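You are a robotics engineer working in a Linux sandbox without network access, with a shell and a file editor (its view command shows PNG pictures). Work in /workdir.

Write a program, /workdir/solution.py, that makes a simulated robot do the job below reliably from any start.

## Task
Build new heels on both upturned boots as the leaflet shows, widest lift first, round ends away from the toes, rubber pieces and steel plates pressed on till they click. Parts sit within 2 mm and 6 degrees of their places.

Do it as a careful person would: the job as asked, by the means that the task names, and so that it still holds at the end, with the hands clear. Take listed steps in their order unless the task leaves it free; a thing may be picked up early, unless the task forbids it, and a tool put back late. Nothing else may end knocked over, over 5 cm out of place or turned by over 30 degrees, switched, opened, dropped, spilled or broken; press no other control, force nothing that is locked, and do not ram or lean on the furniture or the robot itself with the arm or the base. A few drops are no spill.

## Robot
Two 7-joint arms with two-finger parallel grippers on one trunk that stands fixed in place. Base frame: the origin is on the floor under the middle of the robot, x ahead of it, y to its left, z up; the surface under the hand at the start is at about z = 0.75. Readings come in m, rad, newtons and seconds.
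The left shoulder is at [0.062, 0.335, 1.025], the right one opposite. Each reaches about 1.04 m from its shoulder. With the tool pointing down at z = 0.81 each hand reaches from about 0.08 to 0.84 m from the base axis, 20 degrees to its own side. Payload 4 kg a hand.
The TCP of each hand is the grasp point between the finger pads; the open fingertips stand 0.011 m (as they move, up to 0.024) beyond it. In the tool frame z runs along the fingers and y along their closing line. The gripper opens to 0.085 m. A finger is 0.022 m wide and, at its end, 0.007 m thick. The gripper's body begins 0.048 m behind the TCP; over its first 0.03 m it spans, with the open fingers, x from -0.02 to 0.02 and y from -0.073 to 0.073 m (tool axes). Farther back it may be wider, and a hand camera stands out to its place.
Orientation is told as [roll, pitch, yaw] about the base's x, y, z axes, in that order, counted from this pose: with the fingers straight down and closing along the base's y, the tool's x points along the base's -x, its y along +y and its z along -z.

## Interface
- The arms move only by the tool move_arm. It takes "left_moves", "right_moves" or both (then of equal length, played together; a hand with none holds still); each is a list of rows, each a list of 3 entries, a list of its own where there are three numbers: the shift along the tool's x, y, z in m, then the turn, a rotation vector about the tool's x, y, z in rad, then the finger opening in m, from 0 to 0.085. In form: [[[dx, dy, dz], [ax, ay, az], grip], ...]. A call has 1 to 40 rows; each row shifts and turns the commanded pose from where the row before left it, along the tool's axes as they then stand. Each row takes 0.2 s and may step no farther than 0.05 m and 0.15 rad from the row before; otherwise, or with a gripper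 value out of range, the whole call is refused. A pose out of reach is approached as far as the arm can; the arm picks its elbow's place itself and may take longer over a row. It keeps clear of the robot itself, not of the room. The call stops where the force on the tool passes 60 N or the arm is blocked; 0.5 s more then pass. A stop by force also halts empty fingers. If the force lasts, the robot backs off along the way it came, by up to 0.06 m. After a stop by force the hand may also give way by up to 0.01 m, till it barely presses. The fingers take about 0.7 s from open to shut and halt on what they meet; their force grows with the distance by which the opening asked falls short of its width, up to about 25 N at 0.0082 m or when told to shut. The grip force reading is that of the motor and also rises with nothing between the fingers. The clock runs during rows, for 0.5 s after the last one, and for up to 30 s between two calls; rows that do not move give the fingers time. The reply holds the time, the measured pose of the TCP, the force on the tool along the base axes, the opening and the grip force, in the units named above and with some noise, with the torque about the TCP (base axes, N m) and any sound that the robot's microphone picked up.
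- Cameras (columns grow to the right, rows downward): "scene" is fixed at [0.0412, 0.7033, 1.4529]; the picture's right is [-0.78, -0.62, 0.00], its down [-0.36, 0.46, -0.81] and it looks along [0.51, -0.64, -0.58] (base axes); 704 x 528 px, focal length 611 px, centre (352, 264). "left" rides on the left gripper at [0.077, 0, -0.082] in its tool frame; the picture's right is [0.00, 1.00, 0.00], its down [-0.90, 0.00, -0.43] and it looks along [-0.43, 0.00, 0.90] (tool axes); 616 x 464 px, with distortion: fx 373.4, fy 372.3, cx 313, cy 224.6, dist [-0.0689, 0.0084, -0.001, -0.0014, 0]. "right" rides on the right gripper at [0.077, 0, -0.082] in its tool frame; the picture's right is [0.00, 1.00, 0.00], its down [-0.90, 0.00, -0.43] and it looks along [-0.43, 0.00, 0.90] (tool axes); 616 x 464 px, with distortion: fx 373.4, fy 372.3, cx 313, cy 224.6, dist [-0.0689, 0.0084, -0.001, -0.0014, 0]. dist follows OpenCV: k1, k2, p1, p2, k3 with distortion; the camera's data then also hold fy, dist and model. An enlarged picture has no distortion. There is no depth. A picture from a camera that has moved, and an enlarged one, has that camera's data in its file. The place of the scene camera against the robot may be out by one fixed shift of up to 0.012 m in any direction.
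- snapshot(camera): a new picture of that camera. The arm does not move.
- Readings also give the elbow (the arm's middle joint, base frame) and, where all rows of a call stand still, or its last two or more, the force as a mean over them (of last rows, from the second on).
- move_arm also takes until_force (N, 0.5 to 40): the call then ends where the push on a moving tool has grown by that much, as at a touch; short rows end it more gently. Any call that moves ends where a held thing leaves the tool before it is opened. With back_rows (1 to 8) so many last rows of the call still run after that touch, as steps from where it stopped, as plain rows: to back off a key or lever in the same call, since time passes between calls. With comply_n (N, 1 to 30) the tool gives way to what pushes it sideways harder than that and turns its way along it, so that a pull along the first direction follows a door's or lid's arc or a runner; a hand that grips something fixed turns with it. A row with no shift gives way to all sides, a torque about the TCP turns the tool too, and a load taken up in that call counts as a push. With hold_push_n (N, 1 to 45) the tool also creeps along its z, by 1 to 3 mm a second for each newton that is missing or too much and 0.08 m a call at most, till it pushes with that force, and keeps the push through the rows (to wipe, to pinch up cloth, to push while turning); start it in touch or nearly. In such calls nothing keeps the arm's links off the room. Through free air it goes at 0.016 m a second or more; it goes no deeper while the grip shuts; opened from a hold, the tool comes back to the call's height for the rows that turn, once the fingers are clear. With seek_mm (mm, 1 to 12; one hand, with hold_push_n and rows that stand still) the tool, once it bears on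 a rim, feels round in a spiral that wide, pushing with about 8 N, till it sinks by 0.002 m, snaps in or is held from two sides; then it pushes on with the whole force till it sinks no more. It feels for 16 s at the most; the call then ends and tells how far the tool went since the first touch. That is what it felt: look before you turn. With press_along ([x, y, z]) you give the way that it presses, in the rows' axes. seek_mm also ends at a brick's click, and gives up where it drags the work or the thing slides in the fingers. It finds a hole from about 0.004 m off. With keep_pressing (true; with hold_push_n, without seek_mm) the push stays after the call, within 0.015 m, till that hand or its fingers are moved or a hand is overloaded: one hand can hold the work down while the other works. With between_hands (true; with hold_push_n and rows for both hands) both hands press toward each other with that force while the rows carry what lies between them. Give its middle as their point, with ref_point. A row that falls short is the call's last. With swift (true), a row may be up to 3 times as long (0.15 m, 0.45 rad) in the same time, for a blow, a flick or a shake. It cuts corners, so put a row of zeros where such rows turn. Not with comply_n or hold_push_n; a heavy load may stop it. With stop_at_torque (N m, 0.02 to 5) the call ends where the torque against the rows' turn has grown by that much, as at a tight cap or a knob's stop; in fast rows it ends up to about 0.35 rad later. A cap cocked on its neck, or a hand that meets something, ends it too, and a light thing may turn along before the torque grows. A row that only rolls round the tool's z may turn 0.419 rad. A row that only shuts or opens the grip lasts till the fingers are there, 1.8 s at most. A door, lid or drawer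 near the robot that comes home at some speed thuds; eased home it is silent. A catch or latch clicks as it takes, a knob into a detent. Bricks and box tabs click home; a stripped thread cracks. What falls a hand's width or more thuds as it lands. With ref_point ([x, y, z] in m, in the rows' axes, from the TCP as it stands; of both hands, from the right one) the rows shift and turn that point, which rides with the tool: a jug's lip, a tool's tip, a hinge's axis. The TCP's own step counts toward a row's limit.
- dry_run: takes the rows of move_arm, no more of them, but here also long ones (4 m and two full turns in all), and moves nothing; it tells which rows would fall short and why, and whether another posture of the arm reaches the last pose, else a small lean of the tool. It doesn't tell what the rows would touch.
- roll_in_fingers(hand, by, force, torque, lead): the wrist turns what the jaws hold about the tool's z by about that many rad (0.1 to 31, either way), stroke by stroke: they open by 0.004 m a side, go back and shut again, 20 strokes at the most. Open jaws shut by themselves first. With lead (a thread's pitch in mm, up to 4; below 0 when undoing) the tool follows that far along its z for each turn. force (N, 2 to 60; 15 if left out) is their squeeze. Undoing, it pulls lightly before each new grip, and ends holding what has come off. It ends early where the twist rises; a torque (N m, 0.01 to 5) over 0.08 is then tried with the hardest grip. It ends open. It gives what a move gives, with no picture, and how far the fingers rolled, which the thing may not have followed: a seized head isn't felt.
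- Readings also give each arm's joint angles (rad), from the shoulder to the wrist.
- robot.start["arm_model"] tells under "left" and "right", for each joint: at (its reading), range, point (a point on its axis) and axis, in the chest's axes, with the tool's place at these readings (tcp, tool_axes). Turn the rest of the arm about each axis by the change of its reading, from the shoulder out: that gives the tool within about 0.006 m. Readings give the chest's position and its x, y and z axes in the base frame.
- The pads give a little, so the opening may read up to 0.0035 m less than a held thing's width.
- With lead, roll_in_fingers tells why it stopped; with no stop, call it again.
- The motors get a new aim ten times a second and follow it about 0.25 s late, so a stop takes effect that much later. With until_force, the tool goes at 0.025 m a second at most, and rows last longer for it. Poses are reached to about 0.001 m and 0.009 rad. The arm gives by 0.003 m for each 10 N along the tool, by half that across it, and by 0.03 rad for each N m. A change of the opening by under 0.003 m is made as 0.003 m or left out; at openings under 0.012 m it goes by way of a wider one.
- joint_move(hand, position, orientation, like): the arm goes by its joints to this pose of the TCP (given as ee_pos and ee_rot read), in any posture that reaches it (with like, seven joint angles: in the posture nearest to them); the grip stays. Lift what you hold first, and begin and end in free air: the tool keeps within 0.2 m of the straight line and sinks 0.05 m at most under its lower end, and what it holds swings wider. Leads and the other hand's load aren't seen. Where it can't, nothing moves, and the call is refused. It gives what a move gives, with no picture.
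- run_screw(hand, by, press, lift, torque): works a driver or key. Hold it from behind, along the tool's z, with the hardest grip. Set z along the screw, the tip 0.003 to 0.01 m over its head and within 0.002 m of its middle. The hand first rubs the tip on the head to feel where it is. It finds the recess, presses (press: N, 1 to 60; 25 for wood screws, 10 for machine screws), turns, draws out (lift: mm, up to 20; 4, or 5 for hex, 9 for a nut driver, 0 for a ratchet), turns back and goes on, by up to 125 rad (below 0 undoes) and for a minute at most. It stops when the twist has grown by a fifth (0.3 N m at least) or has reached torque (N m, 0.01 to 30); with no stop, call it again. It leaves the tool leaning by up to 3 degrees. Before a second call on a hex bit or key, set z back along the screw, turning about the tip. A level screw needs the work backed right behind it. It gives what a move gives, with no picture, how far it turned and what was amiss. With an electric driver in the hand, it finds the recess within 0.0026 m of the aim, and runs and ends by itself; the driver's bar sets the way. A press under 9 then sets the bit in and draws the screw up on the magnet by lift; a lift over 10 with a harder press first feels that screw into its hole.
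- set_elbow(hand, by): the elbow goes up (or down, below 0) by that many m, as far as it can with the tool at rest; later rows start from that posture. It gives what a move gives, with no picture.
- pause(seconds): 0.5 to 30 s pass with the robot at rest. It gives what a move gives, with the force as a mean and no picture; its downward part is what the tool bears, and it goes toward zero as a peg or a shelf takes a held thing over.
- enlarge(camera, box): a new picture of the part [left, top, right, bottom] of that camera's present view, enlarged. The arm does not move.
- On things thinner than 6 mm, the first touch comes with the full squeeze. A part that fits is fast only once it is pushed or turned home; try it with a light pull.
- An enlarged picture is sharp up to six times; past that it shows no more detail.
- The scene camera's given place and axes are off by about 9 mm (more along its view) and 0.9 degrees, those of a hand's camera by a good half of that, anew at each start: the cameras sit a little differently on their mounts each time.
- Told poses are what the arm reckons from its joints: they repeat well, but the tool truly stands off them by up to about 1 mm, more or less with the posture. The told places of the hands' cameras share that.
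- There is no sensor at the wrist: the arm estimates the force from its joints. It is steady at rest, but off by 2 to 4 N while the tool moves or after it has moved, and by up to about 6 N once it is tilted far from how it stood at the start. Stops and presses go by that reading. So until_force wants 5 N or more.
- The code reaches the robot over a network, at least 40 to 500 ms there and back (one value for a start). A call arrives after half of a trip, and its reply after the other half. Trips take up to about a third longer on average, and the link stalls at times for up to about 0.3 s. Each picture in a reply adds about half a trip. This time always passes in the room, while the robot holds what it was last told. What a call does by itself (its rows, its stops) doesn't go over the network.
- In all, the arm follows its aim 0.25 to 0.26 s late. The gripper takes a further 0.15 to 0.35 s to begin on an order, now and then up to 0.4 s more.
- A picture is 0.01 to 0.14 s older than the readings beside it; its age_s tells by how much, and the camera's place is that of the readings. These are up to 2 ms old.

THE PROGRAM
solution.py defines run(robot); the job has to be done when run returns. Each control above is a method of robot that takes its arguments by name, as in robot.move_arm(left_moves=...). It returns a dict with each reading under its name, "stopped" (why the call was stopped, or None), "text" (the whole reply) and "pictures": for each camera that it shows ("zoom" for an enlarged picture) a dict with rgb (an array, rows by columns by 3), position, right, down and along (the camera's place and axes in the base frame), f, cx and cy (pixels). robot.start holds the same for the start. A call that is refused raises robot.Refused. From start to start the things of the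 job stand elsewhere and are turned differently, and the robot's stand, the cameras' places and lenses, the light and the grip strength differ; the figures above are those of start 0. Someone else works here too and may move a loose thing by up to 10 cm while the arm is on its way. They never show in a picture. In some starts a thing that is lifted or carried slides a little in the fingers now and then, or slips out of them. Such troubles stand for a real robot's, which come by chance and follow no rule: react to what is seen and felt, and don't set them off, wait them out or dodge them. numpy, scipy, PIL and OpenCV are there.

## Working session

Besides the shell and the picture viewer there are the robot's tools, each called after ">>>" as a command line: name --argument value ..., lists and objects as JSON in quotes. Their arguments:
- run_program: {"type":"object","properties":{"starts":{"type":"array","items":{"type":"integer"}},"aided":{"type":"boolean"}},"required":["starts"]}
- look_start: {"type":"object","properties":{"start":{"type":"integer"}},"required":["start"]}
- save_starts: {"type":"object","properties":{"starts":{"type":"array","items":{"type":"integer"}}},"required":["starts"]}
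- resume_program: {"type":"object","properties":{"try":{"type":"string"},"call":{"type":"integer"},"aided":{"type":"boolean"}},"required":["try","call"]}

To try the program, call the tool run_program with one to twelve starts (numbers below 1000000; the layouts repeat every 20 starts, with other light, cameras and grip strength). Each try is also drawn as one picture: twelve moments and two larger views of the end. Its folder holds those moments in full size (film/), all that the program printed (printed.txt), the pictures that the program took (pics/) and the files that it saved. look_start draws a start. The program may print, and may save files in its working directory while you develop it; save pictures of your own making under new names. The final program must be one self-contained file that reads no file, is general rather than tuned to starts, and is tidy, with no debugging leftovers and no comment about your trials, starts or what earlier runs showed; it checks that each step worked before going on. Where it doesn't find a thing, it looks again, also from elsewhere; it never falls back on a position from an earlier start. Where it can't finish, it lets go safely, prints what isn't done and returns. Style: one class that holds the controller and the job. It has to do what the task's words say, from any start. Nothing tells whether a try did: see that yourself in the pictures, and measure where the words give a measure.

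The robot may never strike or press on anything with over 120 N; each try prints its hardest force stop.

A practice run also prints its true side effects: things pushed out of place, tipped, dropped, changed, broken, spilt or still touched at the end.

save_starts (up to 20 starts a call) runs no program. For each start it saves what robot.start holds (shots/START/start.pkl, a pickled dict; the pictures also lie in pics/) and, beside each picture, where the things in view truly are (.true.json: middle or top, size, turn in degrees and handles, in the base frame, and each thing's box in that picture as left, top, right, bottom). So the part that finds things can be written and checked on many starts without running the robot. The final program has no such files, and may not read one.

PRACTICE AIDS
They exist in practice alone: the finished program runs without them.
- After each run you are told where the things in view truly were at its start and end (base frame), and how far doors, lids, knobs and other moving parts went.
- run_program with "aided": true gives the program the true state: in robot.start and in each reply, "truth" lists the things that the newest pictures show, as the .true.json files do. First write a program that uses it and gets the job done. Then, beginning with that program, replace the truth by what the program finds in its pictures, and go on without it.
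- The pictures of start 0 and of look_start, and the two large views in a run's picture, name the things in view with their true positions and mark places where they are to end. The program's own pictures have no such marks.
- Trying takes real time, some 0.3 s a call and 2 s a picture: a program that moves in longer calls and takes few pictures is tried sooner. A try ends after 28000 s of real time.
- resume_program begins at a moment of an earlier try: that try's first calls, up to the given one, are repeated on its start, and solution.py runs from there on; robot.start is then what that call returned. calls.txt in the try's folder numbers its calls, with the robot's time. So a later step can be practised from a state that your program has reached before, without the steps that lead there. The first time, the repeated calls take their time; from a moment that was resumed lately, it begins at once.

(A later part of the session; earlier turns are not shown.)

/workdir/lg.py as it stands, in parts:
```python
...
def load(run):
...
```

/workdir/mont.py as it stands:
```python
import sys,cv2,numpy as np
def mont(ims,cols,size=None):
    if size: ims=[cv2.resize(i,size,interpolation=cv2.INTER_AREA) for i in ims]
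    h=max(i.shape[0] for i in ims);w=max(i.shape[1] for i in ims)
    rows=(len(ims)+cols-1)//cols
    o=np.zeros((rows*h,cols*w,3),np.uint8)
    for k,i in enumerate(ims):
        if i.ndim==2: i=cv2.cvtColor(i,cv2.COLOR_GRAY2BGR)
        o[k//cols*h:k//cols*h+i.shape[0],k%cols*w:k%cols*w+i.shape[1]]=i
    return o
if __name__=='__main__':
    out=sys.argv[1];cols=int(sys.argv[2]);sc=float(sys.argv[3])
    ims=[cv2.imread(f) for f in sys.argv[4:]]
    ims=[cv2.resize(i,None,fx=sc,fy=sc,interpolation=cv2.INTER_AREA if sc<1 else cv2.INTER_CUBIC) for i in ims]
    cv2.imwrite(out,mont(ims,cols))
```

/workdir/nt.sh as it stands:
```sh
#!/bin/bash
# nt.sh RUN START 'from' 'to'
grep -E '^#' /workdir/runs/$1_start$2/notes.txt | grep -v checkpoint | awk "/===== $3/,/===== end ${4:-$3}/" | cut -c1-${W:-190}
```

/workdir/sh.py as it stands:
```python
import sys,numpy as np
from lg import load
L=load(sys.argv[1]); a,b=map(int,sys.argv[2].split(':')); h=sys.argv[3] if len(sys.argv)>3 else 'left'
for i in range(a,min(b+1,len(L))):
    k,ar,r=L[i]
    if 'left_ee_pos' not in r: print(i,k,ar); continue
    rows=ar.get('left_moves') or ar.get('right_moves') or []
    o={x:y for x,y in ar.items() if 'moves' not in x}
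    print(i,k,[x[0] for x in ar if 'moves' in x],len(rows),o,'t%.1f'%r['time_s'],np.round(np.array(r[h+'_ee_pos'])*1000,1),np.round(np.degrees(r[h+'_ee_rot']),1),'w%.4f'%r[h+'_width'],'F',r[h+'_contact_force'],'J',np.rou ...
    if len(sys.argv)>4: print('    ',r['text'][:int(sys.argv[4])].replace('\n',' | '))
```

```bash
cd /workdir && python3 sh.py 19.5001 547:566 left | cut -c1-260; echo; python3 sh.py 19.5002 589:618 right | cut -c1-260
```

```text
547 dry_run {'left_moves': [[[0.0, 0.0, -1.1102230246251565e-16], [1.424884887791145e-19, -5.0696481475325516e-18, 1.7723380834450283e-19], 0.04], [[0.037755120733575676, -0.06399493135840584, 0.016585939161152363], [-0.013845212159926281, -0.12109498807366566
548 move_arm ['l'] 9 {} t722.0 [456.1 245.  837.8] [ -0.3  17.  177.1] w0.0668 F [-0.9, -1.1, 0.7] J [ 0.55  0.42  0.37  2.25 -0.42  0.22  0.22] None None
549 pause [] 0 {'seconds': 0.5} t723.1 [456.1 244.8 838.1] [ -0.3  17.  177.1] w0.0668 F [-1.1, -1.1, 0.7] J [ 0.54  0.42  0.37  2.25 -0.42  0.22  0.22] None None
550 snapshot {'camera': 'left'}
551 move_arm ['l'] 5 {} t724.8 [413.6 244.8 824.1] [  0.3  17.3 177.2] w0.0668 F [-0.8, -1.4, 0.5] J [ 0.48  0.4   0.25  2.39 -0.46  0.08  0.23] None None
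552 pause [] 0 {'seconds': 0.5} t725.8 [413.9 244.7 824.3] [  0.3  17.3 177.2] w0.0668 F [-0.8, -1.4, 0.4] J [ 0.48  0.4   0.25  2.39 -0.46  0.08  0.23] None None
553 snapshot {'camera': 'left'}
554 dry_run {'left_moves': [[[0.01061826125752352, 0.00017042101152087152, -0.03408391826867618], [-8.467494177074505e-20, -5.9790582497954786e-18, 1.7908601245203193e-18], 0.06660525969862788], [[0.05373140372057594, -0.0011000050092410119, 0.0167335989359053
555 move_arm ['l'] 3 {} t730.2 [453.8 243.9 808.7] [  0.   34.4 177.1] w0.0668 F [0.1, -0.8, -0.8] J [-0.37  0.91 -1.06  2.53 -0.97 -1.08  0.83] None None
556 move_arm ['l'] 4 {'until_force': 15} t732.2 [465.7 242.8 789.4] [  0.   34.3 177.3] w0.0664 F [-2.0, -0.5, 2.7] J [-0.35  0.98 -1.01  2.5  -0.92 -1.11  0.82] stopped in row 4 (left hand): the force on the tool changed by as much as was asked; the commanded
557 move_arm ['l'] 1 {} t733.4 [465.7 242.7 788.5] [  0.   34.3 177.3] w0.0804 F [0.0, -0.3, -0.5] J [-0.35  0.98 -1.01  2.5  -0.91 -1.11  0.82] None None
558 move_arm ['l'] 3 {} t734.5 [466.6 242.2 828.8] [-1.000e-01  3.430e+01  1.773e+02] w0.0804 F [0.1, -0.3, -0.5] J [-0.41  0.83 -1.09  2.48 -1.06 -0.99  0.92] None None
559 dry_run {'left_moves': [[[0.017591085894609892, -5.153611594693741e-05, -0.025768023616048075], [-5.901962273942899e-19, 7.463342501382002e-18, 3.166617550907831e-19], 0.0804], [[0.0029072400104034335, -0.0009460565865626047, 0.001986580949472405], [-0.001
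560 move_arm ['l'] 11 {} t737.4 [ 466.   242.1 1069.7] [-1.000e-01  3.430e+01  1.773e+02] w0.0664 F [-0.4, -1.6, -0.2] J [-1.17  0.44 -1.95  2.04 -2.15 -0.97  2.01] None None
561 joint_move [] 0 {'hand': 'left', 'position': [0.466, 0.2421, 1.0697], 'orientation': [-0.002, 0.599, 3.094], 'like': [0.22577376074096928, 0.3, 0.0, 1.6, 0.0, 1.2, -0.5682262392590309]} t745.7 [ 466.4  241.8 1069.7] [  0.2  34.2 177.3] w0.0664 F [-1.2, -0.
562 move_arm ['l'] 9 {} t751.7 [437.6 245.4 860.3] [ -0.4  34.5 177. ] w0.0664 F [-0.9, -1.3, -0.1] J [-0.47  0.7  -1.21  2.53  1.95  0.94 -2.2 ] None None
563 move_arm ['l'] 1 {} t752.9 [437.6 245.4 860.4] [ -0.4  34.5 177. ] w0.0804 F [-0.8, -1.4, -0.2] J [-0.47  0.7  -1.21  2.53  1.95  0.94 -2.2 ] None None
564 move_arm ['l'] 3 {} t754.0 [437.5 245.8 901.1] [ -0.5  34.5 177. ] w0.0804 F [-0.4, -0.1, -0.6] J [-0.62  0.54 -1.32  2.47  1.74  0.78 -2.  ] None None
565 dry_run {'left_moves': [[[-1.1102230246251565e-16, 0.0, 0.0], [-2.8289189248552834e-18, -4.207075164580645e-17, 1.4097208342998185e-18], 0.0804], [[0.027004492840512317, 0.001264606006426361, 0.018543533514783106], [-0.005565185559610921, -0.00202251953174
566 move_arm ['l'] 8 {} t756.3 [ 436.9  246.1 1069. ] [ -0.4  34.5 177. ] w0.0664 F [-1.3, -1.2, -1.5] J [-1.24  0.49 -2.1   2.1   1.01  1.04 -1.21] None None

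589 move_arm ['r'] 4 {} t1004.7 [ 448.8 -174.1  837.8] [-0.1 -0.4 90.1] w0.0617 F [0.6, 0.7, 0.7] J [ 0.72  0.56  0.49  1.92 -0.39  0.75 -1.57] None None
590 move_arm ['r'] 4 {} t1006.3 [ 449.2 -172.6  848.1] [ 0.  -0.1 90.5] w0.0728 F [-1.2, 0.7, -1.4] J [ 0.73  0.55  0.5   1.9  -0.36  0.78 -1.59] None None
591 pause [] 0 {'seconds': 0.5} t1007.7 [ 449.  -172.7  847.8] [ 0.  -0.1 90.5] w0.0728 F [-1.4, 0.5, -1.6] J [ 0.73  0.55  0.5   1.9  -0.36  0.78 -1.59] None None
592 snapshot {'camera': 'right'}
593 move_arm ['r'] 30 {} t1015.1 [ 449.6 -184.4  822.8] [  0.1  62.9 -89. ] w0.0728 F [-2.2, 1.7, 0.2] J [-1.    1.43 -1.15  1.93  0.22  0.61  1.68] None None
594 move_arm ['r'] 6 {'until_force': 15} t1017.9 [ 449.6 -180.   781.2] [  0.   62.9 -89.1] w0.0728 F [-1.8, 0.3, 0.8] J [-0.98  1.5  -1.1   1.91  0.26  0.58  1.72] None None
595 move_arm ['r'] 1 {} t1020.2 [ 450.  -180.4  781.8] [  0.   63.2 -89.2] w0.0471 F [-1.9, 0.0, 3.4] J [-0.98  1.51 -1.1   1.91  0.26  0.58  1.72] None None
596 move_arm ['r'] 3 {} t1021.7 [ 449.9 -189.6  805.3] [  0.1  63.1 -89.2] w0.0471 F [-1.8, 1.1, -0.3] J [-1.01  1.46 -1.13  1.92  0.24  0.61  1.7 ] None None
597 move_arm ['r'] 12 {} t1025.1 [ 449.4 -189.2 1071.3] [  0.1  63.1 -89.3] w0.0471 F [-1.1, 0.0, -0.4] J [-1.12  1.   -1.53  1.81 -0.08  0.95  1.42] None None
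598 joint_move [] 0 {'hand': 'right', 'position': [0.4494, -0.1892, 1.0713], 'orientation': [0.002, 1.101, -1.559], 'like': [0.35891272783134054, 0.3, 0.0, 1.6, 0.0, 1.2, 1.0999127278313408]} t1029.0 [ 449.  -189.1 1071.6] [  0.3  62.9 -89. ] w0.0471 F [-1.1, 
599 move_arm ['r'] 23 {} t1033.4 [3.4830e+02 1.0000e+00 1.0719e+03] [  0.  -37.8 -89.4] w0.0471 F [1.8, 0.0, -0.4] J [1.14 0.73 0.17 0.92 0.28 2.05 0.66] None None
600 pause [] 0 {'seconds': 1.0} t1035.3 [3.4850e+02 7.0000e-01 1.0719e+03] [ -0.1 -37.8 -89.4] w0.0471 F [1.6, 0.1, -0.1] J [1.13 0.73 0.16 0.92 0.28 2.05 0.66] None None
601 dry_run {'right_moves': [[[0.0, 0.0, 0.0], [2.323424998740948e-19, 7.240806258319116e-17, 2.79826466663007e-19], 0.0], [[-0.13188745990755624, 0.11503886990945866, 0.1021286322474888], [0.3829132405231415, 1.3478029262075264, -1.7066516336136757], 0.0], [[
602 dry_run {'right_moves': [[[0.0, 0.0, 0.0], [2.323424998740948e-19, 7.240806258319116e-17, 2.79826466663007e-19], 0.0], [[-0.1408850687049551, 0.11066149565556033, 0.10912048936537633], [0.19081748118021255, 1.6642366424109083, -0.8551023622207888], 0.0], [
603 dry_run {'right_moves': [[[0.0, 0.0, 0.0], [2.323424998740948e-19, 7.240806258319116e-17, 2.79826466663007e-19], 0.0], [[-0.03996946376523691, 0.03295126949797511, 0.030954656606158926], [0.3433730813769031, 0.5986702312674853, 1.0069728479397377], 0.0], [
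604 dry_run {'right_moves': [[[0.0, 0.0, 0.0], [2.323424998740948e-19, 7.240806258319116e-17, 2.79826466663007e-19], 0.0], [[-0.14465886910706416, 0.09989519702919047, 0.11207089288124727], [-0.0015611681499208617, 1.7629998274043295, -0.0012825936632978453], 
605 dry_run {'right_moves': [[[0.0, 0.0, 0.0], [2.323424998740948e-19, 7.240806258319116e-17, 2.79826466663007e-19], 0.0], [[-0.13267980049521877, 0.08371013561365737, 0.10280623045223514], [-0.3853902654103028, 1.3509393865193693, 1.7050756802604548], 0.0], [
606 dry_run {'right_moves': [[[0.0, 0.0, 0.0], [2.323424998740948e-19, 7.240806258319116e-17, 2.79826466663007e-19], 0.0], [[-0.13188745990755624, 0.11503886990945866, 0.1021286322474888], [0.3829132405231415, 1.3478029262075264, -1.7066516336136757], 0.0], [[
607 dry_run {'right_moves': [[[0.0, 0.0, 0.0], [2.323424998740948e-19, 7.240806258319116e-17, 2.79826466663007e-19], 0.0], [[-0.1408850687049551, 0.11066149565556033, 0.10912048936537633], [0.19081748118021255, 1.6642366424109083, -0.8551023622207888], 0.0], [
608 dry_run {'right_moves': [[[0.0, 0.0, 0.0], [2.323424998740948e-19, 7.240806258319116e-17, 2.79826466663007e-19], 0.0], [[-0.03996946376523691, 0.03295126949797511, 0.030954656606158926], [0.3433730813769031, 0.5986702312674853, 1.0069728479397377], 0.0], [
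609 dry_run {'right_moves': [[[0.0, 0.0, 0.0], [2.323424998740948e-19, 7.240806258319116e-17, 2.79826466663007e-19], 0.0], [[-0.14465886910706416, 0.09989519702919047, 0.11207089288124727], [-0.0015611681499208617, 1.7629998274043295, -0.0012825936632978453], 
610 dry_run {'right_moves': [[[0.0, 0.0, 0.0], [2.323424998740948e-19, 7.240806258319116e-17, 2.79826466663007e-19], 0.0], [[-0.13267980049521877, 0.08371013561365737, 0.10280623045223514], [-0.3853902654103028, 1.3509393865193693, 1.7050756802604548], 0.0], [
611 move_arm ['r'] 23 {} t1044.2 [ 460.9 -175.7  816.8] [  0.1  63.3 -45.2] w0.0471 F [0.1, -0.3, -0.2] J [-0.15  1.18 -0.16  1.24 -0.53  1.63  2.6 ] None None
612 move_arm ['r'] 2 {} t1045.5 [ 461.6 -176.7  813.7] [  0.   63.3 -45.2] w0.0471 F [-0.4, -0.7, 0.3] J [-0.15  1.18 -0.16  1.23 -0.52  1.63  2.6 ] None None
613 move_arm ['r'] 2 {} t1046.7 [ 460.7 -176.5  812.4] [  0.1  63.3 -45.2] w0.0471 F [0.5, -0.6, 0.4] J [-0.15  1.19 -0.16  1.24 -0.52  1.63  2.61] None None
614 move_arm ['r'] 2 {} t1048.0 [ 460.6 -176.4  812.2] [  0.   63.3 -45.2] w0.0471 F [0.4, -0.2, 0.4] J [-0.15  1.19 -0.16  1.24 -0.52  1.63  2.61] None None
615 move_arm ['r'] 14 {'until_force': 8} t1050.3 [ 466.7 -176.9  805.1] [  2.2  62.  -43.4] w0.0471 F [-2.1, -0.4, -0.7] J [-0.15  1.19 -0.14  1.23 -0.53  1.61  2.63] stopped in row 8 (right hand): the arm was blocked (forearm on something outside); the comman
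616 move_arm ['r'] 1 {} t1052.0 [ 466.4 -177.1  805.1] [  2.1  62.  -43.4] w0.0617 F [-2.1, -0.5, -0.4] J [-0.15  1.19 -0.14  1.23 -0.53  1.61  2.63] None None
617 move_arm ['r'] 3 {} t1053.5 [ 495.7 -208.7  828.7] [  2.2  62.  -43.3] w0.0617 F [-1.9, 0.3, -0.2] J [-0.18  1.21 -0.14  1.08 -0.51  1.75  2.58] None None
618 move_arm ['r'] 1 {} t1054.9 [ 496.5 -208.5  827.9] [  2.2  62.  -43.3] w0.0756 F [-1.9, -0.1, 0.6] J [-0.18  1.21 -0.14  1.07 -0.51  1.75  2.58] None None
```

```bash
cd /workdir && ls runs/019_start5002 | grep -v ck; cat runs/019_start5002/printed.txt | head -40; python3 - <<'E'
import numpy as np
from lg import load
L=load('19.5002')
last=None
for i,(k,a,r) in enumerate(L):
    for t in r.get('truth') or []:
        if t['name'].startswith('boot'):
            c=(t['name'],np.round(np.array(t.get('centre',t.get('top')))*1000).tolist(),round(t['yaw']),round(t.get('tilt',0)))
            if 'left' in t['name'] and c!=last: print(i,c); last=c
E
```

```text
calls.txt
film
film.png
log.pkl
notes.txt
pics
printed.txt
solution.py
Trying again: dropped.
Trying again: the left medium lift lies badly in the fingers.
Trying again: dropped.
Trying again: the right medium lift lies badly in the fingers.
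Trying again: dropped.
Trying again: the left narrow lift lies badly in the fingers.
Trying again: dropped.
Trying again: dropped.
Trying again: dropped.
Trying again: the right hand did not reach its aim.
Trying again: the right hand did not reach its aim.
Trying again: the right hand did not reach its aim.
Trying again: the right hand did not reach its aim.
Trying again: the right hand did not reach its aim.
Trying again: the right hand did not reach its aim.
Trying again: the right hand did not reach its aim.
Trying again: the right hand did not reach its aim.
Trying again: the right hand did not reach its aim.
Trying again: the right hand did not reach its aim.
Trying again: the right hand did not reach its aim.
Trying again: the right hand did not reach its aim.
Trying again: the right hand did not reach its aim.
Trying again: the right hand did not reach its aim.
Trying again: the right hand did not reach its aim.
Trying again: the right hand did not reach its aim.
Trying again: the right hand did not reach its aim.
Trying again: the right hand did not reach its aim.
Trying again: dropped.
Stopped: a piece could not be fitted.
Not done on the right boot: rubber piece, steel plate
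```

```bash
cd /workdir && W=170 ./nt.sh 019 5109 'left steel' | head -50; echo ------; W=170 ./nt.sh 019 5110 'right narrow' | head -70
```

```text
#626 ===== left steel plate
#626 grasp -0.0020 <596.7 347.7 791.7 | 0.0 0.0 -89.7>
#629 measured left steel plate q0.91 s1.00 c0.96 <610.8 347.9 774.3 | -0.0 -0.0 0.2>
#629 located <94.8 169.4 -180.6 | 0.0 0.0 0.0>
#629 grasp -0.0020 <595.9 347.1 791.7 | 0.0 0.0 -89.8>
#633 before grip steel plate q0.94 s1.00 c0.86 <610.9 347.2 773.4 | -0.0 -0.0 0.6> <0.1 -0.3 0.0 | 0.0 0.0 0.4>
#634 gripped 0.0189 0.0187 <0.6 15.5 -19.3 | 0.0 0.2 90.2>
#637 held left steel plate q0.97 s1.00 c0.84 <609.2 348.1 804.5 | 0.1 -0.3 1.8> <0.4 14.4 -19.3 | 0.0 0.2 91.4> 0.0004
#637 pins [1.37 0.68]
#639 DROPPED at row 4 7 <-67.9 14.6 83.9 | 180.0 -0.1 89.4>
#640 TROUBLE dropped
#646    TRUTH left steel plate ([-78.0, 86.0, 4.0], 110, 180)
#646 search left [440.73 265.59 765.00] steel plate q1.00 s1.00 c0.99 <452.1 270.0 762.1 | -2.2 -0.5 19.9> steel plate q1.00 s1.00 c0.99 <452.2 269.6 764.3 | -3.1 -0.6 19
#646 grasp -0.0020 <438.2 264.8 782.7 | 0.0 0.0 -70.1>
#649 measured left steel plate q0.98 s1.00 c0.97 <452.5 269.5 763.4 | -0.0 -0.0 19.7>
#652 joint left steel plate q1.00 s1.00 c0.97 <452.4 270.0 764.5 | 0.0 -0.0 19.8> steel plate q1.00 s1.00 c0.97 <452.4 270.0 764.5 | 0.0 -0.0 19.8>
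#652 located <-63.9 92.6 -189.1 | 0.0 -0.0 19.6>
#652 grasp -0.0020 <438.3 264.9 784.6 | 0.0 0.0 -70.2>
#658 before grip steel plate q1.00 s1.00 c0.87 <452.6 269.4 763.0 | -0.0 -0.0 20.1> <0.1 0.7 0.0 | 0.0 0.0 0.3>
#659 gripped 0.0000 0.0187 <-1.0 13.4 -22.4 | 0.0 0.1 90.7>
#659 TROUBLE the fingers did not close well on the left steel plate
#661 grasp -0.0020 <438.3 264.9 784.6 | 0.0 0.0 -70.2>
#664    TRUTH left steel plate ([-99.0, 79.0, 63.0], 108, 180)
#664 measured left
#667    TRUTH left steel plate ([-53.0, 97.0, 63.0], 108, 180)
#667 joint left
#667 leaning left
#670    TRUTH left steel plate ([-106.0, 106.0, 230.0], -2, 156)
#670 search left [362.83 305.78 765.00] [385.63 325.94 765.00] steel plate q0.76 s0.77 c0.97 <371.5 294.6 764.2 | 10.9 10.7 -88.8>
#670 no grasp 0
#673    TRUTH left steel plate ([-181.0, 149.0, 230.0], -2, 156)
#673 search left steel plate q0.77 s1.00 c0.95 <345.6 405.3 947.8 | 6.1 -1.1 -0.9>
#676    TRUTH left steel plate ([-148.0, 99.0, 231.0], -2, 156)
#676 search left [352.97 303.21 765.00] steel plate q0.85 s0.74 c0.98 <327.0 285.8 772.5 | -10.3 -10.0 -86.6>
#679    TRUTH left steel plate ([-192.0, 145.0, 231.0], -2, 156)
#679 search left
#682    TRUTH left steel plate ([-28.0, 100.0, 231.0], -2, 156)
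#682 search left [453.96 303.30 765.00] steel plate q0.78 s0.68 c0.95 <426.0 287.3 764.3 | 1.4 0.1 -88.8> steel plate q0.78 s0.68 c0.88 <425.8 269.8 944.6 | -2.8 -7.3 2.1
#682 grasp -0.0010 <425.8 302.3 784.5 | 0.0 0.0 1.2>
#685    TRUTH left steel plate ([-91.0, 101.0, 63.0], 179, 180)
#685 measured left
#688    TRUTH left steel plate ([-46.0, 102.0, 64.0], 179, 180)
#688 joint left
#688 leaning left
#691    TRUTH left steel plate ([-89.0, 145.0, 231.0], -2, 156)
#691 search left [384.42 343.88 765.00] steel plate q0.76 s0.72 c0.94 <363.4 331.0 767.9 | 0.7 -14.5 -88.9>
#691 grasp -0.0020 <363.4 335.5 783.9 | 0.0 0.0 91.3>
#694    TRUTH left steel plate ([-118.0, 161.0, 68.0], -91, 179)
#694 measured left
#697    TRUTH left steel plate ([-119.0, 203.0, 68.0], -91, 180)
------
#255 ===== right narrow lift
#255 grasp -0.0020 <458.4 -69.4 785.7 | 0.0 0.0 -174.7>
#258 measured right narrow lift q1.00 s1.00 c0.99 <447.6 -71.2 774.3 | 0.0 0.0 5.2>
#258 located <-18.5 -123.0 -165.8 | 0.0 0.0 5.9>
#258 grasp -0.0020 <458.9 -70.1 785.7 | 0.0 0.0 -174.8>
#262 before grip narrow lift q1.00 s1.00 c0.94 <448.0 -71.3 774.9 | 0.0 0.1 5.2> <0.1 -0.2 0.0 | 0.0 0.0 0.0>
#263 gripped 0.0531 0.0530 <10.7 0.7 -10.5 | 0.0 0.0 -179.7>
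#266 held right narrow lift q0.94 s1.00 c0.89 <447.0 -71.8 805.0 | -2.7 1.1 3.3> <12.1 0.9 -10.2 | -2.7 1.1 178.4> 0.0056
#266 tread 0.0023913383
#267 DROPPED at row 6 9 <-38.5 0.6 75.9 | -177.2 -1.3 1.9>
#268 TROUBLE dropped
#274    TRUTH right narrow lift ([-29.0, 10.0, 11.0], 29, 177)
#274 search right [423.25 38.96 765.00] narrow lift q0.62 s1.00 c1.00 <437.5 45.9 774.1 | 0.1 -0.8 -61.3> narrow lift q0.82 s0.86 c0.98 <469.5 175.3 942.5 | 0.4 -0.2 -0.7
#275 grasp 0.0040 <437.8 42.0 790.1 | 0.0 -34.4 28.7>
#278 measured right narrow lift q0.67 s1.00 c0.90 <434.9 46.5 773.3 | 0.0 -0.0 -61.8>
#281 joint right narrow lift q0.65 s1.00 c0.90 <435.4 46.7 772.7 | 0.1 0.1 -62.0> narrow lift q0.65 s1.00 c0.90 <435.4 46.7 772.7 | 0.1 0.1 -62.0>
#281 leaning right
#281 located <-32.7 -5.4 -168.2 | 0.1 0.1 -61.3>
#281 no grasp 0
#281 TROUBLE the right narrow lift had to be pushed into the open
#286 search right narrow lift q0.88 s0.75 c0.98 <469.9 175.1 943.1 | -0.2 0.2 -0.6>
#289 search right narrow lift q0.91 s0.89 c0.98 <469.0 175.9 943.5 | -1.1 0.1 -0.6>
#292 search right [428.48 26.38 765.00] narrow lift q0.68 s1.00 c0.95 <436.9 47.6 767.0 | 2.0 3.2 -61.4> narrow lift q0.69 s1.00 c0.95 <437.0 47.5 768.0 | 3.1 2.7 -61.5>
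#292 no grasp 0
#295 search right [428.58 28.69 765.00] narrow lift q0.63 s1.00 c1.00 <438.2 45.9 773.2 | 0.1 3.3 -61.6> narrow lift q0.63 s1.00 c1.00 <438.2 45.9 773.5 | 0.1 3.4 -61.6>
#296 grasp 0.0040 <438.3 42.3 788.2 | 0.0 -34.4 28.4>
#299 measured right narrow lift q0.71 s1.00 c0.92 <434.6 46.1 773.2 | 0.1 -0.0 -61.8>
#302 joint right narrow lift q0.69 s1.00 c0.92 <434.9 46.3 772.8 | 0.1 -0.0 -61.9> narrow lift q0.69 s1.00 c0.92 <434.9 46.3 772.8 | 0.1 -0.0 -61.9>
#302 leaning right narrow lift q0.86 s1.00 c0.92 <435.7 46.7 772.3 | 2.9 -0.7 -61.0> narrow lift q0.60 s1.00 c0.93 <431.0 44.1 773.3 | 7.1 0.4 -59.7>
#302 located <-32.4 -5.4 -168.6 | 2.9 -0.7 -60.2>
#302 no grasp 0
#302 TROUBLE the right narrow lift had to be pushed into the open
#307 search right narrow lift q0.83 s0.75 c0.97 <469.8 175.5 943.3 | 0.0 0.2 -0.6>
#310 search right narrow lift q0.92 s0.89 c0.97 <468.9 175.6 943.7 | -1.2 -0.2 -0.6>
#313 search right [428.76 25.88 765.00] narrow lift q0.69 s1.00 c0.95 <436.9 47.6 766.3 | 2.0 3.4 -61.5> narrow lift q0.69 s1.00 c0.95 <437.0 47.5 767.4 | 2.7 2.9 -61.6>
#313 no grasp 0
#316 search right [427.90 30.39 765.00] narrow lift q0.66 s1.00 c1.00 <437.9 46.0 773.4 | -4.7 -3.5 -61.3> narrow lift q0.62 s1.00 c1.00 <437.8 45.7 772.9 | 0.1 3.7 -61.6
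#317 grasp 0.0030 <438.0 41.7 788.2 | -0.0 -34.4 28.7>
#320 measured right narrow lift q0.69 s1.00 c0.93 <434.8 46.3 773.1 | 0.0 -0.0 -61.8>
#323 joint right narrow lift q0.75 s1.00 c0.93 <435.3 46.6 772.7 | 0.1 -0.0 -62.0> narrow lift q0.75 s1.00 c0.93 <435.3 46.6 772.7 | 0.1 -0.0 -62.0>
#323 leaning right narrow lift q0.69 s1.00 c0.90 <440.0 49.0 772.3 | -2.3 -1.7 -62.6> narrow lift q0.63 s1.00 c0.94 <431.2 44.3 773.3 | 7.4 0.3 -59.7>
#323 located <-32.8 -5.5 -168.2 | 0.1 -0.0 -61.2>
#324 grasp 0.0040 <435.5 42.7 789.0 | 0.0 -34.4 28.0>
#331 before grip narrow lift q0.63 s1.00 c0.60 <434.8 46.4 772.9 | 0.3 -0.1 -62.6> <-0.1 0.0 -0.0 | 0.0 0.0 -0.6>
#332 gripped 0.0611 0.0610 <-8.4 4.3 -14.5 | -34.2 -0.2 -90.2>
#333 tread -0.0049533844
#333 TROUBLE the right narrow lift lies badly in the fingers
#350 put back <0.9 -0.3 23.7 | -0.2 0.0 -0.0> <452.8 -71.4 815.5 | 0.1 -34.0 95.5>
#354 grasp -0.0020 <458.4 -69.4 785.7 | 0.0 0.0 -174.7>
#358    TRUTH right narrow lift ([-16.0, 147.0, 11.0], 92, 163)
#358 measured right
#359 unwinding right [1.28 0.92 1.81 1.31 2.18 -1.92 -2.84] [0.59 0.30 0.00 1.60 0.00 1.20 -0.16]
#360 unwound right [0.70 0.40 0.20 1.29 -0.08 1.46 -0.42] None
#363 joint right
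#363 leaning right narrow lift q0.60 s1.00 c0.98 <450.9 -98.3 774.1 | 22.3 -0.7 1.0> narrow lift q0.56 s1.00 c0.98 <446.1 -99.0 767.8 | 19.3 -1.0 0.2>
#363 located <-15.3 -150.2 -166.7 | 22.3 -0.7 1.8>
#363 grasp -0.0020 <454.4 -96.2 787.6 | 0.0 0.0 91.0>
#369 before grip narrow lift q0.60 s1.00 c0.99 <448.7 -97.3 771.7 | 22.3 -1.2 2.3> <-2.1 -0.5 0.0 | -0.0 0.0 1.4>
#370 gripped 0.0611 0.0610 <-2.5 5.3 -13.9 | 22.4 -1.1 -88.6>
#371 tread 0.0053224564
#371 TROUBLE the right narrow lift lies badly in the fingers
#386 put back <0.0 -0.6 3.2 | -0.1 0.3 0.3> <443.9 -68.6 790.0 | 0.9 22.5 -175.7>
#390 grasp -0.0020 <450.3 -62.7 785.7 | 0.0 0.0 95.3>
#393    TRUTH right narrow lift ([-19.0, 121.0, 13.0], -175, 180)
#393 measured right narrow lift q0.81 s1.00 c1.00 <448.9 -73.7 774.7 | -0.0 0.0 94.9>
#393 located <-17.6 -125.8 -165.8 | 0.0 0.0 95.7>
#393 grasp -0.0020 <448.0 -62.9 785.7 | 0.0 0.0 94.9>
#397 before grip narrow lift q0.99 s1.00 c0.92 <448.9 -73.9 774.8 | -0.1 -0.1 94.7> <-0.2 -0.0 0.0 | 0.0 0.0 -0.2>
#398 gripped 0.0528 0.0530 <-11.2 0.1 -10.6 | -0.2 0.2 -0.2>
#401    TRUTH right narrow lift ([-20.0, 121.0, 44.0], -175, 178)
```

```bash
cd /workdir && W=150 ./nt.sh 019 5110 'right narrow' | sed -n 70,125p; python3 sh.py 19.5110 344:353 right | cut -c1-330; python3 lg.py 19.5109 652,658,664,667 0.75; python3 sh.py 19.5109 652:662 left | cut -c1-200
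```

```text
#401    TRUTH right narrow lift ([-20.0, 121.0, 44.0], -175, 178)
#401 held right narrow lift q0.95 s1.00 c0.79 <447.7 -73.6 805.2 | 1.4 -0.7 94.0> <-10.5 1.3 -10.6 | 1.2 -0.5 -0.8> 0.0049
#401 tread -0.00087976456
#401 TROUBLE the right narrow lift lies badly in the fingers
#406 put back <-0.4 0.8 -0.1 | 0.1 0.0 -0.4> <455.4 -65.0 785.4 | -1.1 0.6 51.6>
#410 grasp -0.0020 <455.7 -64.3 785.7 | 0.0 0.0 51.1>
#413    TRUTH right narrow lift ([-17.0, 122.0, 13.0], 142, 180)
#413 measured right narrow lift q0.90 s1.00 c1.00 <448.6 -72.4 774.6 | -0.0 0.0 51.1>
#413 located <-18.0 -124.5 -165.8 | 0.0 0.0 51.9>
#413 grasp -0.0020 <455.4 -64.0 785.7 | 0.0 0.0 51.1>
#417 before grip narrow lift q0.98 s1.00 c0.87 <448.1 -72.7 775.0 | -0.1 -0.2 51.0> <-0.4 0.2 0.0 | 0.0 0.0 -0.1>
#418 gripped 0.0531 0.0530 <-11.8 -0.1 -10.5 | -0.3 0.2 -0.1>
#421    TRUTH right narrow lift ([-17.0, 121.0, 43.0], 141, 179)
#421 held right narrow lift q0.98 s1.00 c0.82 <447.6 -71.5 804.2 | 1.5 -2.2 50.1> <-11.0 1.4 -10.8 | 1.2 -2.0 -1.0> 0.0051
#421 tread -0.00026273727
#421 TROUBLE the right narrow lift lies badly in the fingers
#427 put back <-0.0 1.0 -0.3 | 0.2 0.0 0.3> <455.9 -64.0 785.2 | -1.0 2.0 52.4>
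#431 grasp -0.0020 <455.7 -64.3 785.7 | 0.0 0.0 51.1>
#434    TRUTH right narrow lift ([-17.0, 122.0, 13.0], 142, 180)
#434 measured right narrow lift q0.90 s1.00 c1.00 <448.6 -72.7 775.1 | -0.0 0.0 51.6>
#434 located <-17.8 -124.6 -165.8 | 0.0 0.0 52.4>
#434 grasp -0.0020 <455.5 -64.1 785.7 | 0.0 0.0 51.6>
#438 before grip narrow lift q1.00 s1.00 c0.86 <448.1 -73.1 775.0 | -0.0 -0.2 51.4> <-0.6 0.2 0.0 | 0.0 0.0 -0.2>
#439 gripped 0.0531 0.0530 <-11.2 0.2 -10.9 | 0.0 0.0 -0.1>
#442    TRUTH right narrow lift ([-17.0, 122.0, 44.0], 141, 178)
#442 held right narrow lift q0.96 s1.00 c0.84 <448.1 -72.3 804.8 | 1.9 -1.3 50.7> <-10.8 1.4 -10.8 | 1.9 -1.3 -0.9> 0.0052
#442 tread -0.0036125183
#442 TROUBLE the right narrow lift lies badly in the fingers
#447 TROUBLE a piece slipped out of the fingers
#453    TRUTH right narrow lift ([-16.0, 121.0, 13.0], 142, 180)
#453 search right [465.22 -51.53 765.00] narrow lift q1.00 s1.00 c0.99 <450.8 -70.0 774.3 | -0.7 0.5 51.2> narrow lift q0.99 s1.00 c0.99 <450.8 -70.0 
#453 grasp -0.0020 <453.1 -67.4 783.0 | 0.0 0.0 141.2>
#456 measured right narrow lift q0.90 s1.00 c1.00 <450.8 -72.1 774.6 | -0.0 -0.0 51.2>
#456 located <-15.5 -124.0 -165.8 | 0.0 0.0 52.0>
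#456 grasp -0.0020 <457.9 -63.6 785.7 | 0.0 0.0 51.2>
#461 before grip narrow lift q0.98 s1.00 c0.91 <448.6 -71.4 775.0 | -0.0 -0.2 51.0> <-0.9 2.3 0.0 | 0.0 0.0 -0.2>
#462 gripped 0.0531 0.0530 <-11.3 2.1 -10.6 | 0.1 -0.1 -0.3>
#465    TRUTH right narrow lift ([-15.0, 122.0, 44.0], 141, 178)
#465 held right narrow lift q0.97 s1.00 c0.86 <449.4 -72.2 805.6 | -1.2 -0.2 50.2> <-11.5 1.6 -10.2 | -1.1 -0.3 -1.1> 0.0051
#465 tread -0.00019073486
#465 TROUBLE the right narrow lift lies badly in the fingers
#472 put back <-0.5 0.2 2.1 | -0.4 -0.2 -0.0> <456.7 -65.1 787.3 | 0.7 0.1 52.2>
#476 grasp -0.0020 <455.7 -64.3 785.7 | 0.0 0.0 51.1>
#479    TRUTH right narrow lift ([-16.0, 122.0, 13.0], 142, 180)
#479 measured right narrow lift q0.93 s1.00 c1.00 <449.4 -72.6 775.0 | -0.0 0.0 51.4>
#479 located <-17.1 -124.5 -165.8 | 0.0 0.0 52.2>
#479 grasp -0.0020 <456.2 -64.0 785.7 | 0.0 0.0 51.4>
#484 before grip narrow lift q0.99 s1.00 c0.85 <448.9 -73.0 774.9 | -0.0 -0.2 51.3> <-0.7 0.2 0.0 | 0.0 0.0 -0.2>
#485 gripped 0.0528 0.0530 <-11.8 0.4 -10.2 | -0.2 0.4 -0.3>
#488    TRUTH right narrow lift ([-16.0, 121.0, 44.0], 141, 178)
#488 held right narrow lift q0.98 s1.00 c0.82 <448.6 -72.0 805.9 | 2.0 -0.7 50.8> <-11.2 1.4 -10.3 | 1.8 -0.3 -0.8> 0.0054
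#488 tread -0.0028600693
#488 TROUBLE the right narrow lift lies badly in the fingers
#493 put back <0.6 0.7 1.8 | 0.0 -0.3 -0.3> <456.4 -63.8 787.1 | -1.8 0.1 51.6>
#497 grasp -0.0020 <455.7 -64.3 785.7 | 0.0 0.0 51.1>
#500    TRUTH right narrow lift ([-16.0, 122.0, 13.0], 142, 180)
344 dry_run {'right_moves': [[[-0.1026517590474163, 0.0006040617333826492, -0.15101462792915593], [4.108496747622129e-17, -5.252315156853246e-18, 2.2385904201199977e-17], 0.0], [[0.00858624549659981, -0.03553459300256784, -0.005978614814100447], [0.3538890546264595, 0.5236144948945445, 1.1400774318121316], 0.0], [[-0.02882225602
345 dry_run {'right_moves': [[[-0.1026517590474163, 0.0006040617333826492, -0.15101462792915593], [4.108496747622129e-17, -5.252315156853246e-18, 2.2385904201199977e-17], 0.0], [[0.027992816602284254, -0.10716659550889046, -0.019456705252013262], [0.2192017260128218, -0.00062775830111687, 0.31881024408509256], 0.0], [[0.11392296
346 dry_run {'right_moves': [[[-0.1026517590474163, 0.0006040617333826492, -0.15101462792915593], [4.108496747622129e-17, -5.252315156853246e-18, 2.2385904201199977e-17], 0.0], [[0.027111022150643982, -0.10553388712949979, -0.018850777141023678], [1.101510691628065, -0.004227881637459905, 1.6183948432150257], 0.0], [[0.113922964
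347 move_arm ['r'] 20 {} t625.7 [451.8 -71.6 827.5] [ -0.2 -34.2  95.8] w0.0611 F [2.2, 0.6, -0.6] J [ 0.6   0.72  0.58  1.96  1.88 -1.05  2.49] None None
348 move_arm ['r'] 2 {} t626.9 [452.4 -71.3 824.2] [ -0.2 -34.2  95.8] w0.0611 F [1.2, -0.4, -0.7] J [ 0.6   0.73  0.57  1.96  1.88 -1.04  2.5 ] None None
349 move_arm ['r'] 2 {} t628.0 [452.3 -71.1 821.8] [ -0.1 -34.2  95.8] w0.0611 F [-0.3, -1.0, 0.6] J [ 0.6   0.74  0.57  1.97  1.87 -1.04  2.5 ] None None
350 move_arm ['r'] 14 {'until_force': 8} t630.0 [452.8 -71.4 815.5] [  0.1 -34.   95.5] w0.0611 F [1.3, 0.5, 1.6] J [ 0.59  0.75  0.56  1.96  1.87 -1.03  2.51] stopped in row 6 (right hand): the force on the tool changed by as much as was asked; the commanded pose now lies on the row's line, as far along as the tool got None
351 move_arm ['r'] 1 {} t631.6 [452.2 -70.7 815.8] [  0.2 -34.1  95.5] w0.0749 F [2.4, 1.3, 1.7] J [ 0.59  0.75  0.56  1.96  1.87 -1.03  2.51] None None
352 move_arm ['r'] 3 {} t633.0 [455.3 -98.6 856.6] [  0.2 -34.1  95.5] w0.0749 F [1.6, 0.5, -0.1] J [ 0.55  0.66  0.6   1.95  1.99 -1.09  2.44] None None
353 move_arm ['r'] 1 {} t634.5 [454.4 -98.7 856.3] [  0.2 -34.1  95.5] w0.0848 F [1.9, 0.5, -1.0] J [ 0.55  0.66  0.6   1.95  1.99 -1.09  2.44] None None
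652 snapshot {'camera': 'left'}
653 move_arm ['l'] 11 {} t933.4 [437.8 265.  844.5] [  0.    0.  -70.1] w0.0400 F [0.3, -0.7, 2.1] J [ 0.57  0.5   0.55  2.02 -0.39  0.72 -1.69] None None
654 move_arm ['l'] 1 {} t934.1 [438.6 264.9 814.6] [  0.   0. -70.] w0.0400 F [0.0, 0.8, 1.6] J [ 0.53  0.56  0.5   2.05 -0.45  0.64 -1.64] None None
655 move_arm ['l'] 4 {'until_force': 15} t936.1 [438.4 264.4 783.9] [  0.    0.  -70.5] w0.0400 F [1.4, 0.5, 3.3] J [ 0.49  0.63  0.44  2.07 -0.51  0.55 -1.59] None None
656 move_arm ['l'] 2 {} t937.1 [439.2 265.3 785.1] [  0.    0.  -70.5] w0.0400 F [0.9, 2.1, 1.8] J [ 0.48  0.63  0.45  2.07 -0.5   0.55 -1.59] None None
657 pause [] 0 {'seconds': 0.5} t938.1 [439.1 265.3 784.9] [  0.    0.  -70.5] w0.0400 F [0.8, 2.0, 1.8] J [ 0.48  0.63  0.45  2.07 -0.5   0.55 -1.59] None None
658 snapshot {'camera': 'left'}
659 move_arm ['l'] 1 {} t939.6 [439.9 265.2 786.9] [  0.1   0.  -70.6] w0.0000 F [0.2, 1.1, 6.2] J [ 0.49  0.62  0.45  2.07 -0.5   0.56 -1.59] None None
660 move_arm ['l'] 1 {} t941.4 [439.7 265.2 786.8] [  0.    0.  -70.6] w0.0400 F [-0.5, 1.4, 1.2] J [ 0.49  0.62  0.45  2.06 -0.5   0.56 -1.59] None None
661 move_arm ['l'] 3 {} t942.6 [438.2 265.3 825.5] [  0.    0.  -70.6] w0.0400 F [-0.5, -0.6, -0.1] J [ 0.55  0.54  0.52  2.04 -0.43  0.66 -1.65] None None
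662 move_arm ['l'] 11 {} t945.4 [438.7 264.2 843.7] [  0.    0.2 -70. ] w0.0400 F [-1.0, -1.0, 2.3] J [ 0.57  0.51  0.55  2.02 -0.39  0.72 -1.7 ] None None
```

View /workdir/v/a.jpg

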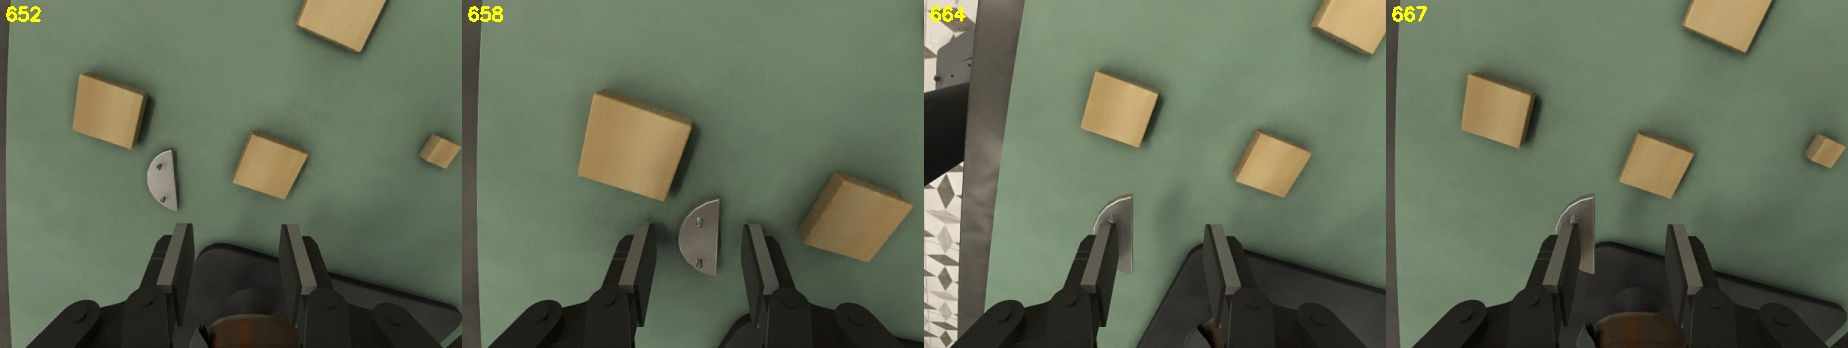

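```bash
cd /workdir && python3 - <<'E'
import numpy as np
from lg import load
L=load('19.5002')
last={}
names=set()
for i,(k,a,r) in enumerate(L):
    for t in r.get('truth') or []:
        names.add(t['name'])
        if 'boot' in t['name'] or 'stand' in t['name']:
            c=(np.round(np.array(t.get('centre',t.get('top')))*1000).tolist(),round(t['yaw']),round(t.get('tilt',0)))
            if c!=last.get(t['name']): print(i,t['name'],c); last[t['name']]=c
print(names)
for i,(k,a,r) in enumerate(L):
    if r.get('stopped') and 'as much as was asked' not in str(r['stopped']): print(i,k,str(r['stopped'])[:150])
E
tail -5 runs/019_start5002/calls.txt
```

```text
0 boot last stand ([562.0, 115.0, 853.0], -90, 0)
38 boot heel leaflet ([830.0, 283.0, 883.0], -93, 0)
568 left black boot ([776.0, -347.0, 835.0], 1, 0)
617 left black boot ([792.0, -357.0, 838.0], 10, 2)
618 left black boot ([794.0, -356.0, 836.0], 10, 1)
619 left black boot ([792.0, -354.0, 835.0], 10, 0)
665 left black boot ([795.0, -355.0, 835.0], 11, 0)
716 left black boot ([799.0, -355.0, 835.0], 11, 0)
766 left black boot ([800.0, -355.0, 835.0], 11, 0)
815 left black boot ([802.0, -355.0, 835.0], 11, 0)
864 left black boot ([805.0, -355.0, 835.0], 11, 0)
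914 left black boot ([809.0, -354.0, 835.0], 11, 0)
{'beige rag', 'wide heel lift', 'narrow heel lift', 'left black boot', 'brass wire brush', 'black detail brush', 'canvas white tin', 'black polish tin', 'black-bristled shoe brush', 'boot last stand', 'yellow duster', 'heeling board', 'medium heel lift', 'black polish lid', 'brown polish lid', 'steel heel plate', 'brown polish tin', 'rubber top piece', 'canvas white lid', 'boot heel leaflet'}
615 move_arm stopped in row 8 (right hand): the arm was blocked (forearm on something outside); the commanded pose is now the measured one
663 move_arm stopped in row 7 (right hand): the arm was blocked (forearm on something outside); the commanded pose is now the measured one
714 move_arm stopped in row 9 (right hand): the arm was blocked (forearm on something outside); the commanded pose is now the measured one
764 move_arm stopped in row 12 (right hand): the arm was blocked (forearm on something outside); the commanded pose is now the measured one
813 move_arm stopped in row 11 (right hand): the arm was blocked (forearm on something outside); the commanded pose is now the measured one
862 move_arm stopped in row 10 (right hand): the arm was blocked (forearm on something outside); the commanded pose is now the measured one
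911 move_arm stopped in row 11 (right hand): the arm was blocked (forearm on something outside); the commanded pose is now the measured one
960 move_arm stopped in row 13 (right hand): the arm was blocked (forearm on something outside); the commanded pose is now the measured one
1009 move_arm stopped in row 14 (right hand): the arm was blocked (forearm on something outside); the commanded pose is now the measured one
1058 move_arm stopped in row 14 (right hand): the arm was blocked (forearm on something outside); the commanded pose is now the measured one
1107 move_arm stopped in row 14 (right hand): the arm was blocked (forearm on something outside); the commanded pose is now the measured one
1157 move_arm stopped in row 2 (right hand): the arm was blocked (forearm on something outside); the commanded pose is now the measured one
1532 move_arm stopped in row 3 (left hand): it sank and bears again, or is held from two sides; the commanded pose is now the measured one
1551 2805.1 s move_arm
1552 2806.9 s move_arm
1553 2808.3 s move_arm
1554 2809.8 s move_arm
1555 2811.6 s move_arm
```

View /workdir/runs/019_start5002/film.png

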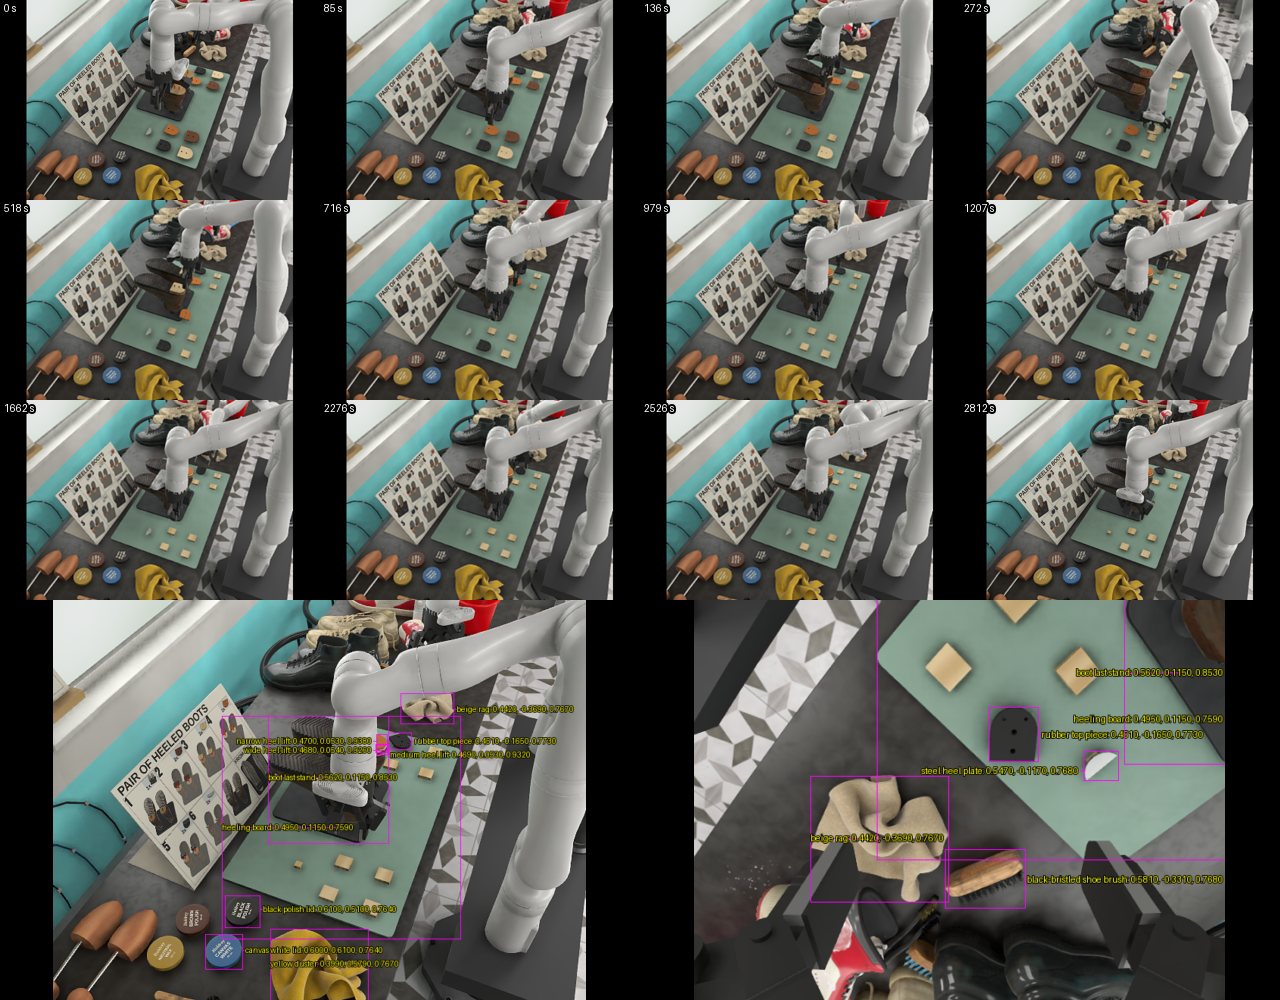

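```bash
cd /workdir && python3 - <<'E'
import json,glob,numpy as np
for s in range(20):
    T={}
    for f in glob.glob(f'shots/{s}/**/*.true.json',recursive=True):
        d=json.load(open(f)); d=d if isinstance(d,list) else d.get('things',d)
        for t in d: T[t['name']+str(np.round(t.get('centre',t.get('top')),2))]=t
    st=[t for t in T.values() if t['name']=='boot last stand'][0]
    S=np.array(st['centre'])
    out=[]
    for t in T.values():
        c=np.array(t.get('centre',t.get('top'))); sz=np.array(t['size'])
        top=c[2]+(sz[2]/2 if 'centre' in t else 0)
        if top>0.83 and t['name'] not in('boot last stand',) and abs(c[1]-S[1])<0.8:
            out.append('%s x%.2f y%.2f top%.2f sz%s'%(t['name'][:16],c[0]-S[0]+0.096,c[1]-S[1],top,np.round(sz[:2],2).tolist()))
    print(s,np.round(S[:2],2),' | '.join(out))
E
```

```text
0 [0.56 0.02] 
1 [0.66 0.02] Traceback (most recent call last):
  File "<stdin>", line 11, in <module>
KeyError: 'size'
```

```bash
cd /workdir && python3 - <<'E'
import json,glob,numpy as np
for s in range(20):
    T={}
    for f in glob.glob(f'shots/{s}/**/*.true.json',recursive=True):
        d=json.load(open(f)); d=d if isinstance(d,list) else d.get('things',d)
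        for t in d: T[t['name']+str(np.round(t.get('centre',t.get('top')),2))]=t
    st=[t for t in T.values() if t['name']=='boot last stand'][0]
    S=np.array(st['centre'])
    out=[]
    for t in T.values():
        c=np.array(t.get('centre',t.get('top')))
        if c[2]>0.795 and t['name'] not in('boot last stand','boot heel leaflet') and abs(c[1]-S[1])<0.8:
            out.append('%s x%.2f y%.2f z%.2f'%(t['name'][:16],c[0]-S[0]+0.096,c[1]-S[1],c[2]))
    print(s,np.round(S[:2],2),' | '.join(out))
print([t for t in T.values()][:3])
E
```

```text
0 [0.56 0.02] 
1 [0.66 0.02] 
2 [0.56 0.12] 
3 [ 0.66 -0.04] 
4 [0.56 0.06] 
5 [0.66 0.02] 
6 [0.66 0.02] 
7 [0.51 0.02] 
8 [0.66 0.02] 
9 [0.61 0.12] 
10 [0.56 0.12] 
11 [0.56 0.02] 
12 [0.66 0.06] 
13 [ 0.61 -0.04] 
14 [0.61 0.12] 
15 [0.66 0.02] 
16 [ 0.56 -0.04] 
17 [0.51 0.02] 
18 [0.56 0.02] 
19 [0.56 0.02] 
[{'name': 'wide heel lift', 'centre': [0.348, 0.2, 0.772], 'size': [0.059, 0.064, 0.006], 'yaw': -84.0, 'tilt': 0, 'foot_top_z': [0.769, 0.775], 'box': [295, 19, 356, 91]}, {'name': 'medium heel lift', 'centre': [0.349, 0.295, 0.772], 'size': [0.056, 0.062, 0.006], 'yaw': -90.0, 'tilt': 0, 'foot_top_z': [0.769, 0.775], 'box': [388, 21, 449, 89]}, {'name': 'narrow heel lift', 'centre': [0.45, 0.2, 0.772], 'size': [0.053, 0.061, 0.006], 'yaw': -96.0, 'tilt': 0, 'foot_top_z': [0.769, 0.775], 'box': [297, 125, 349, 183]}]
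```

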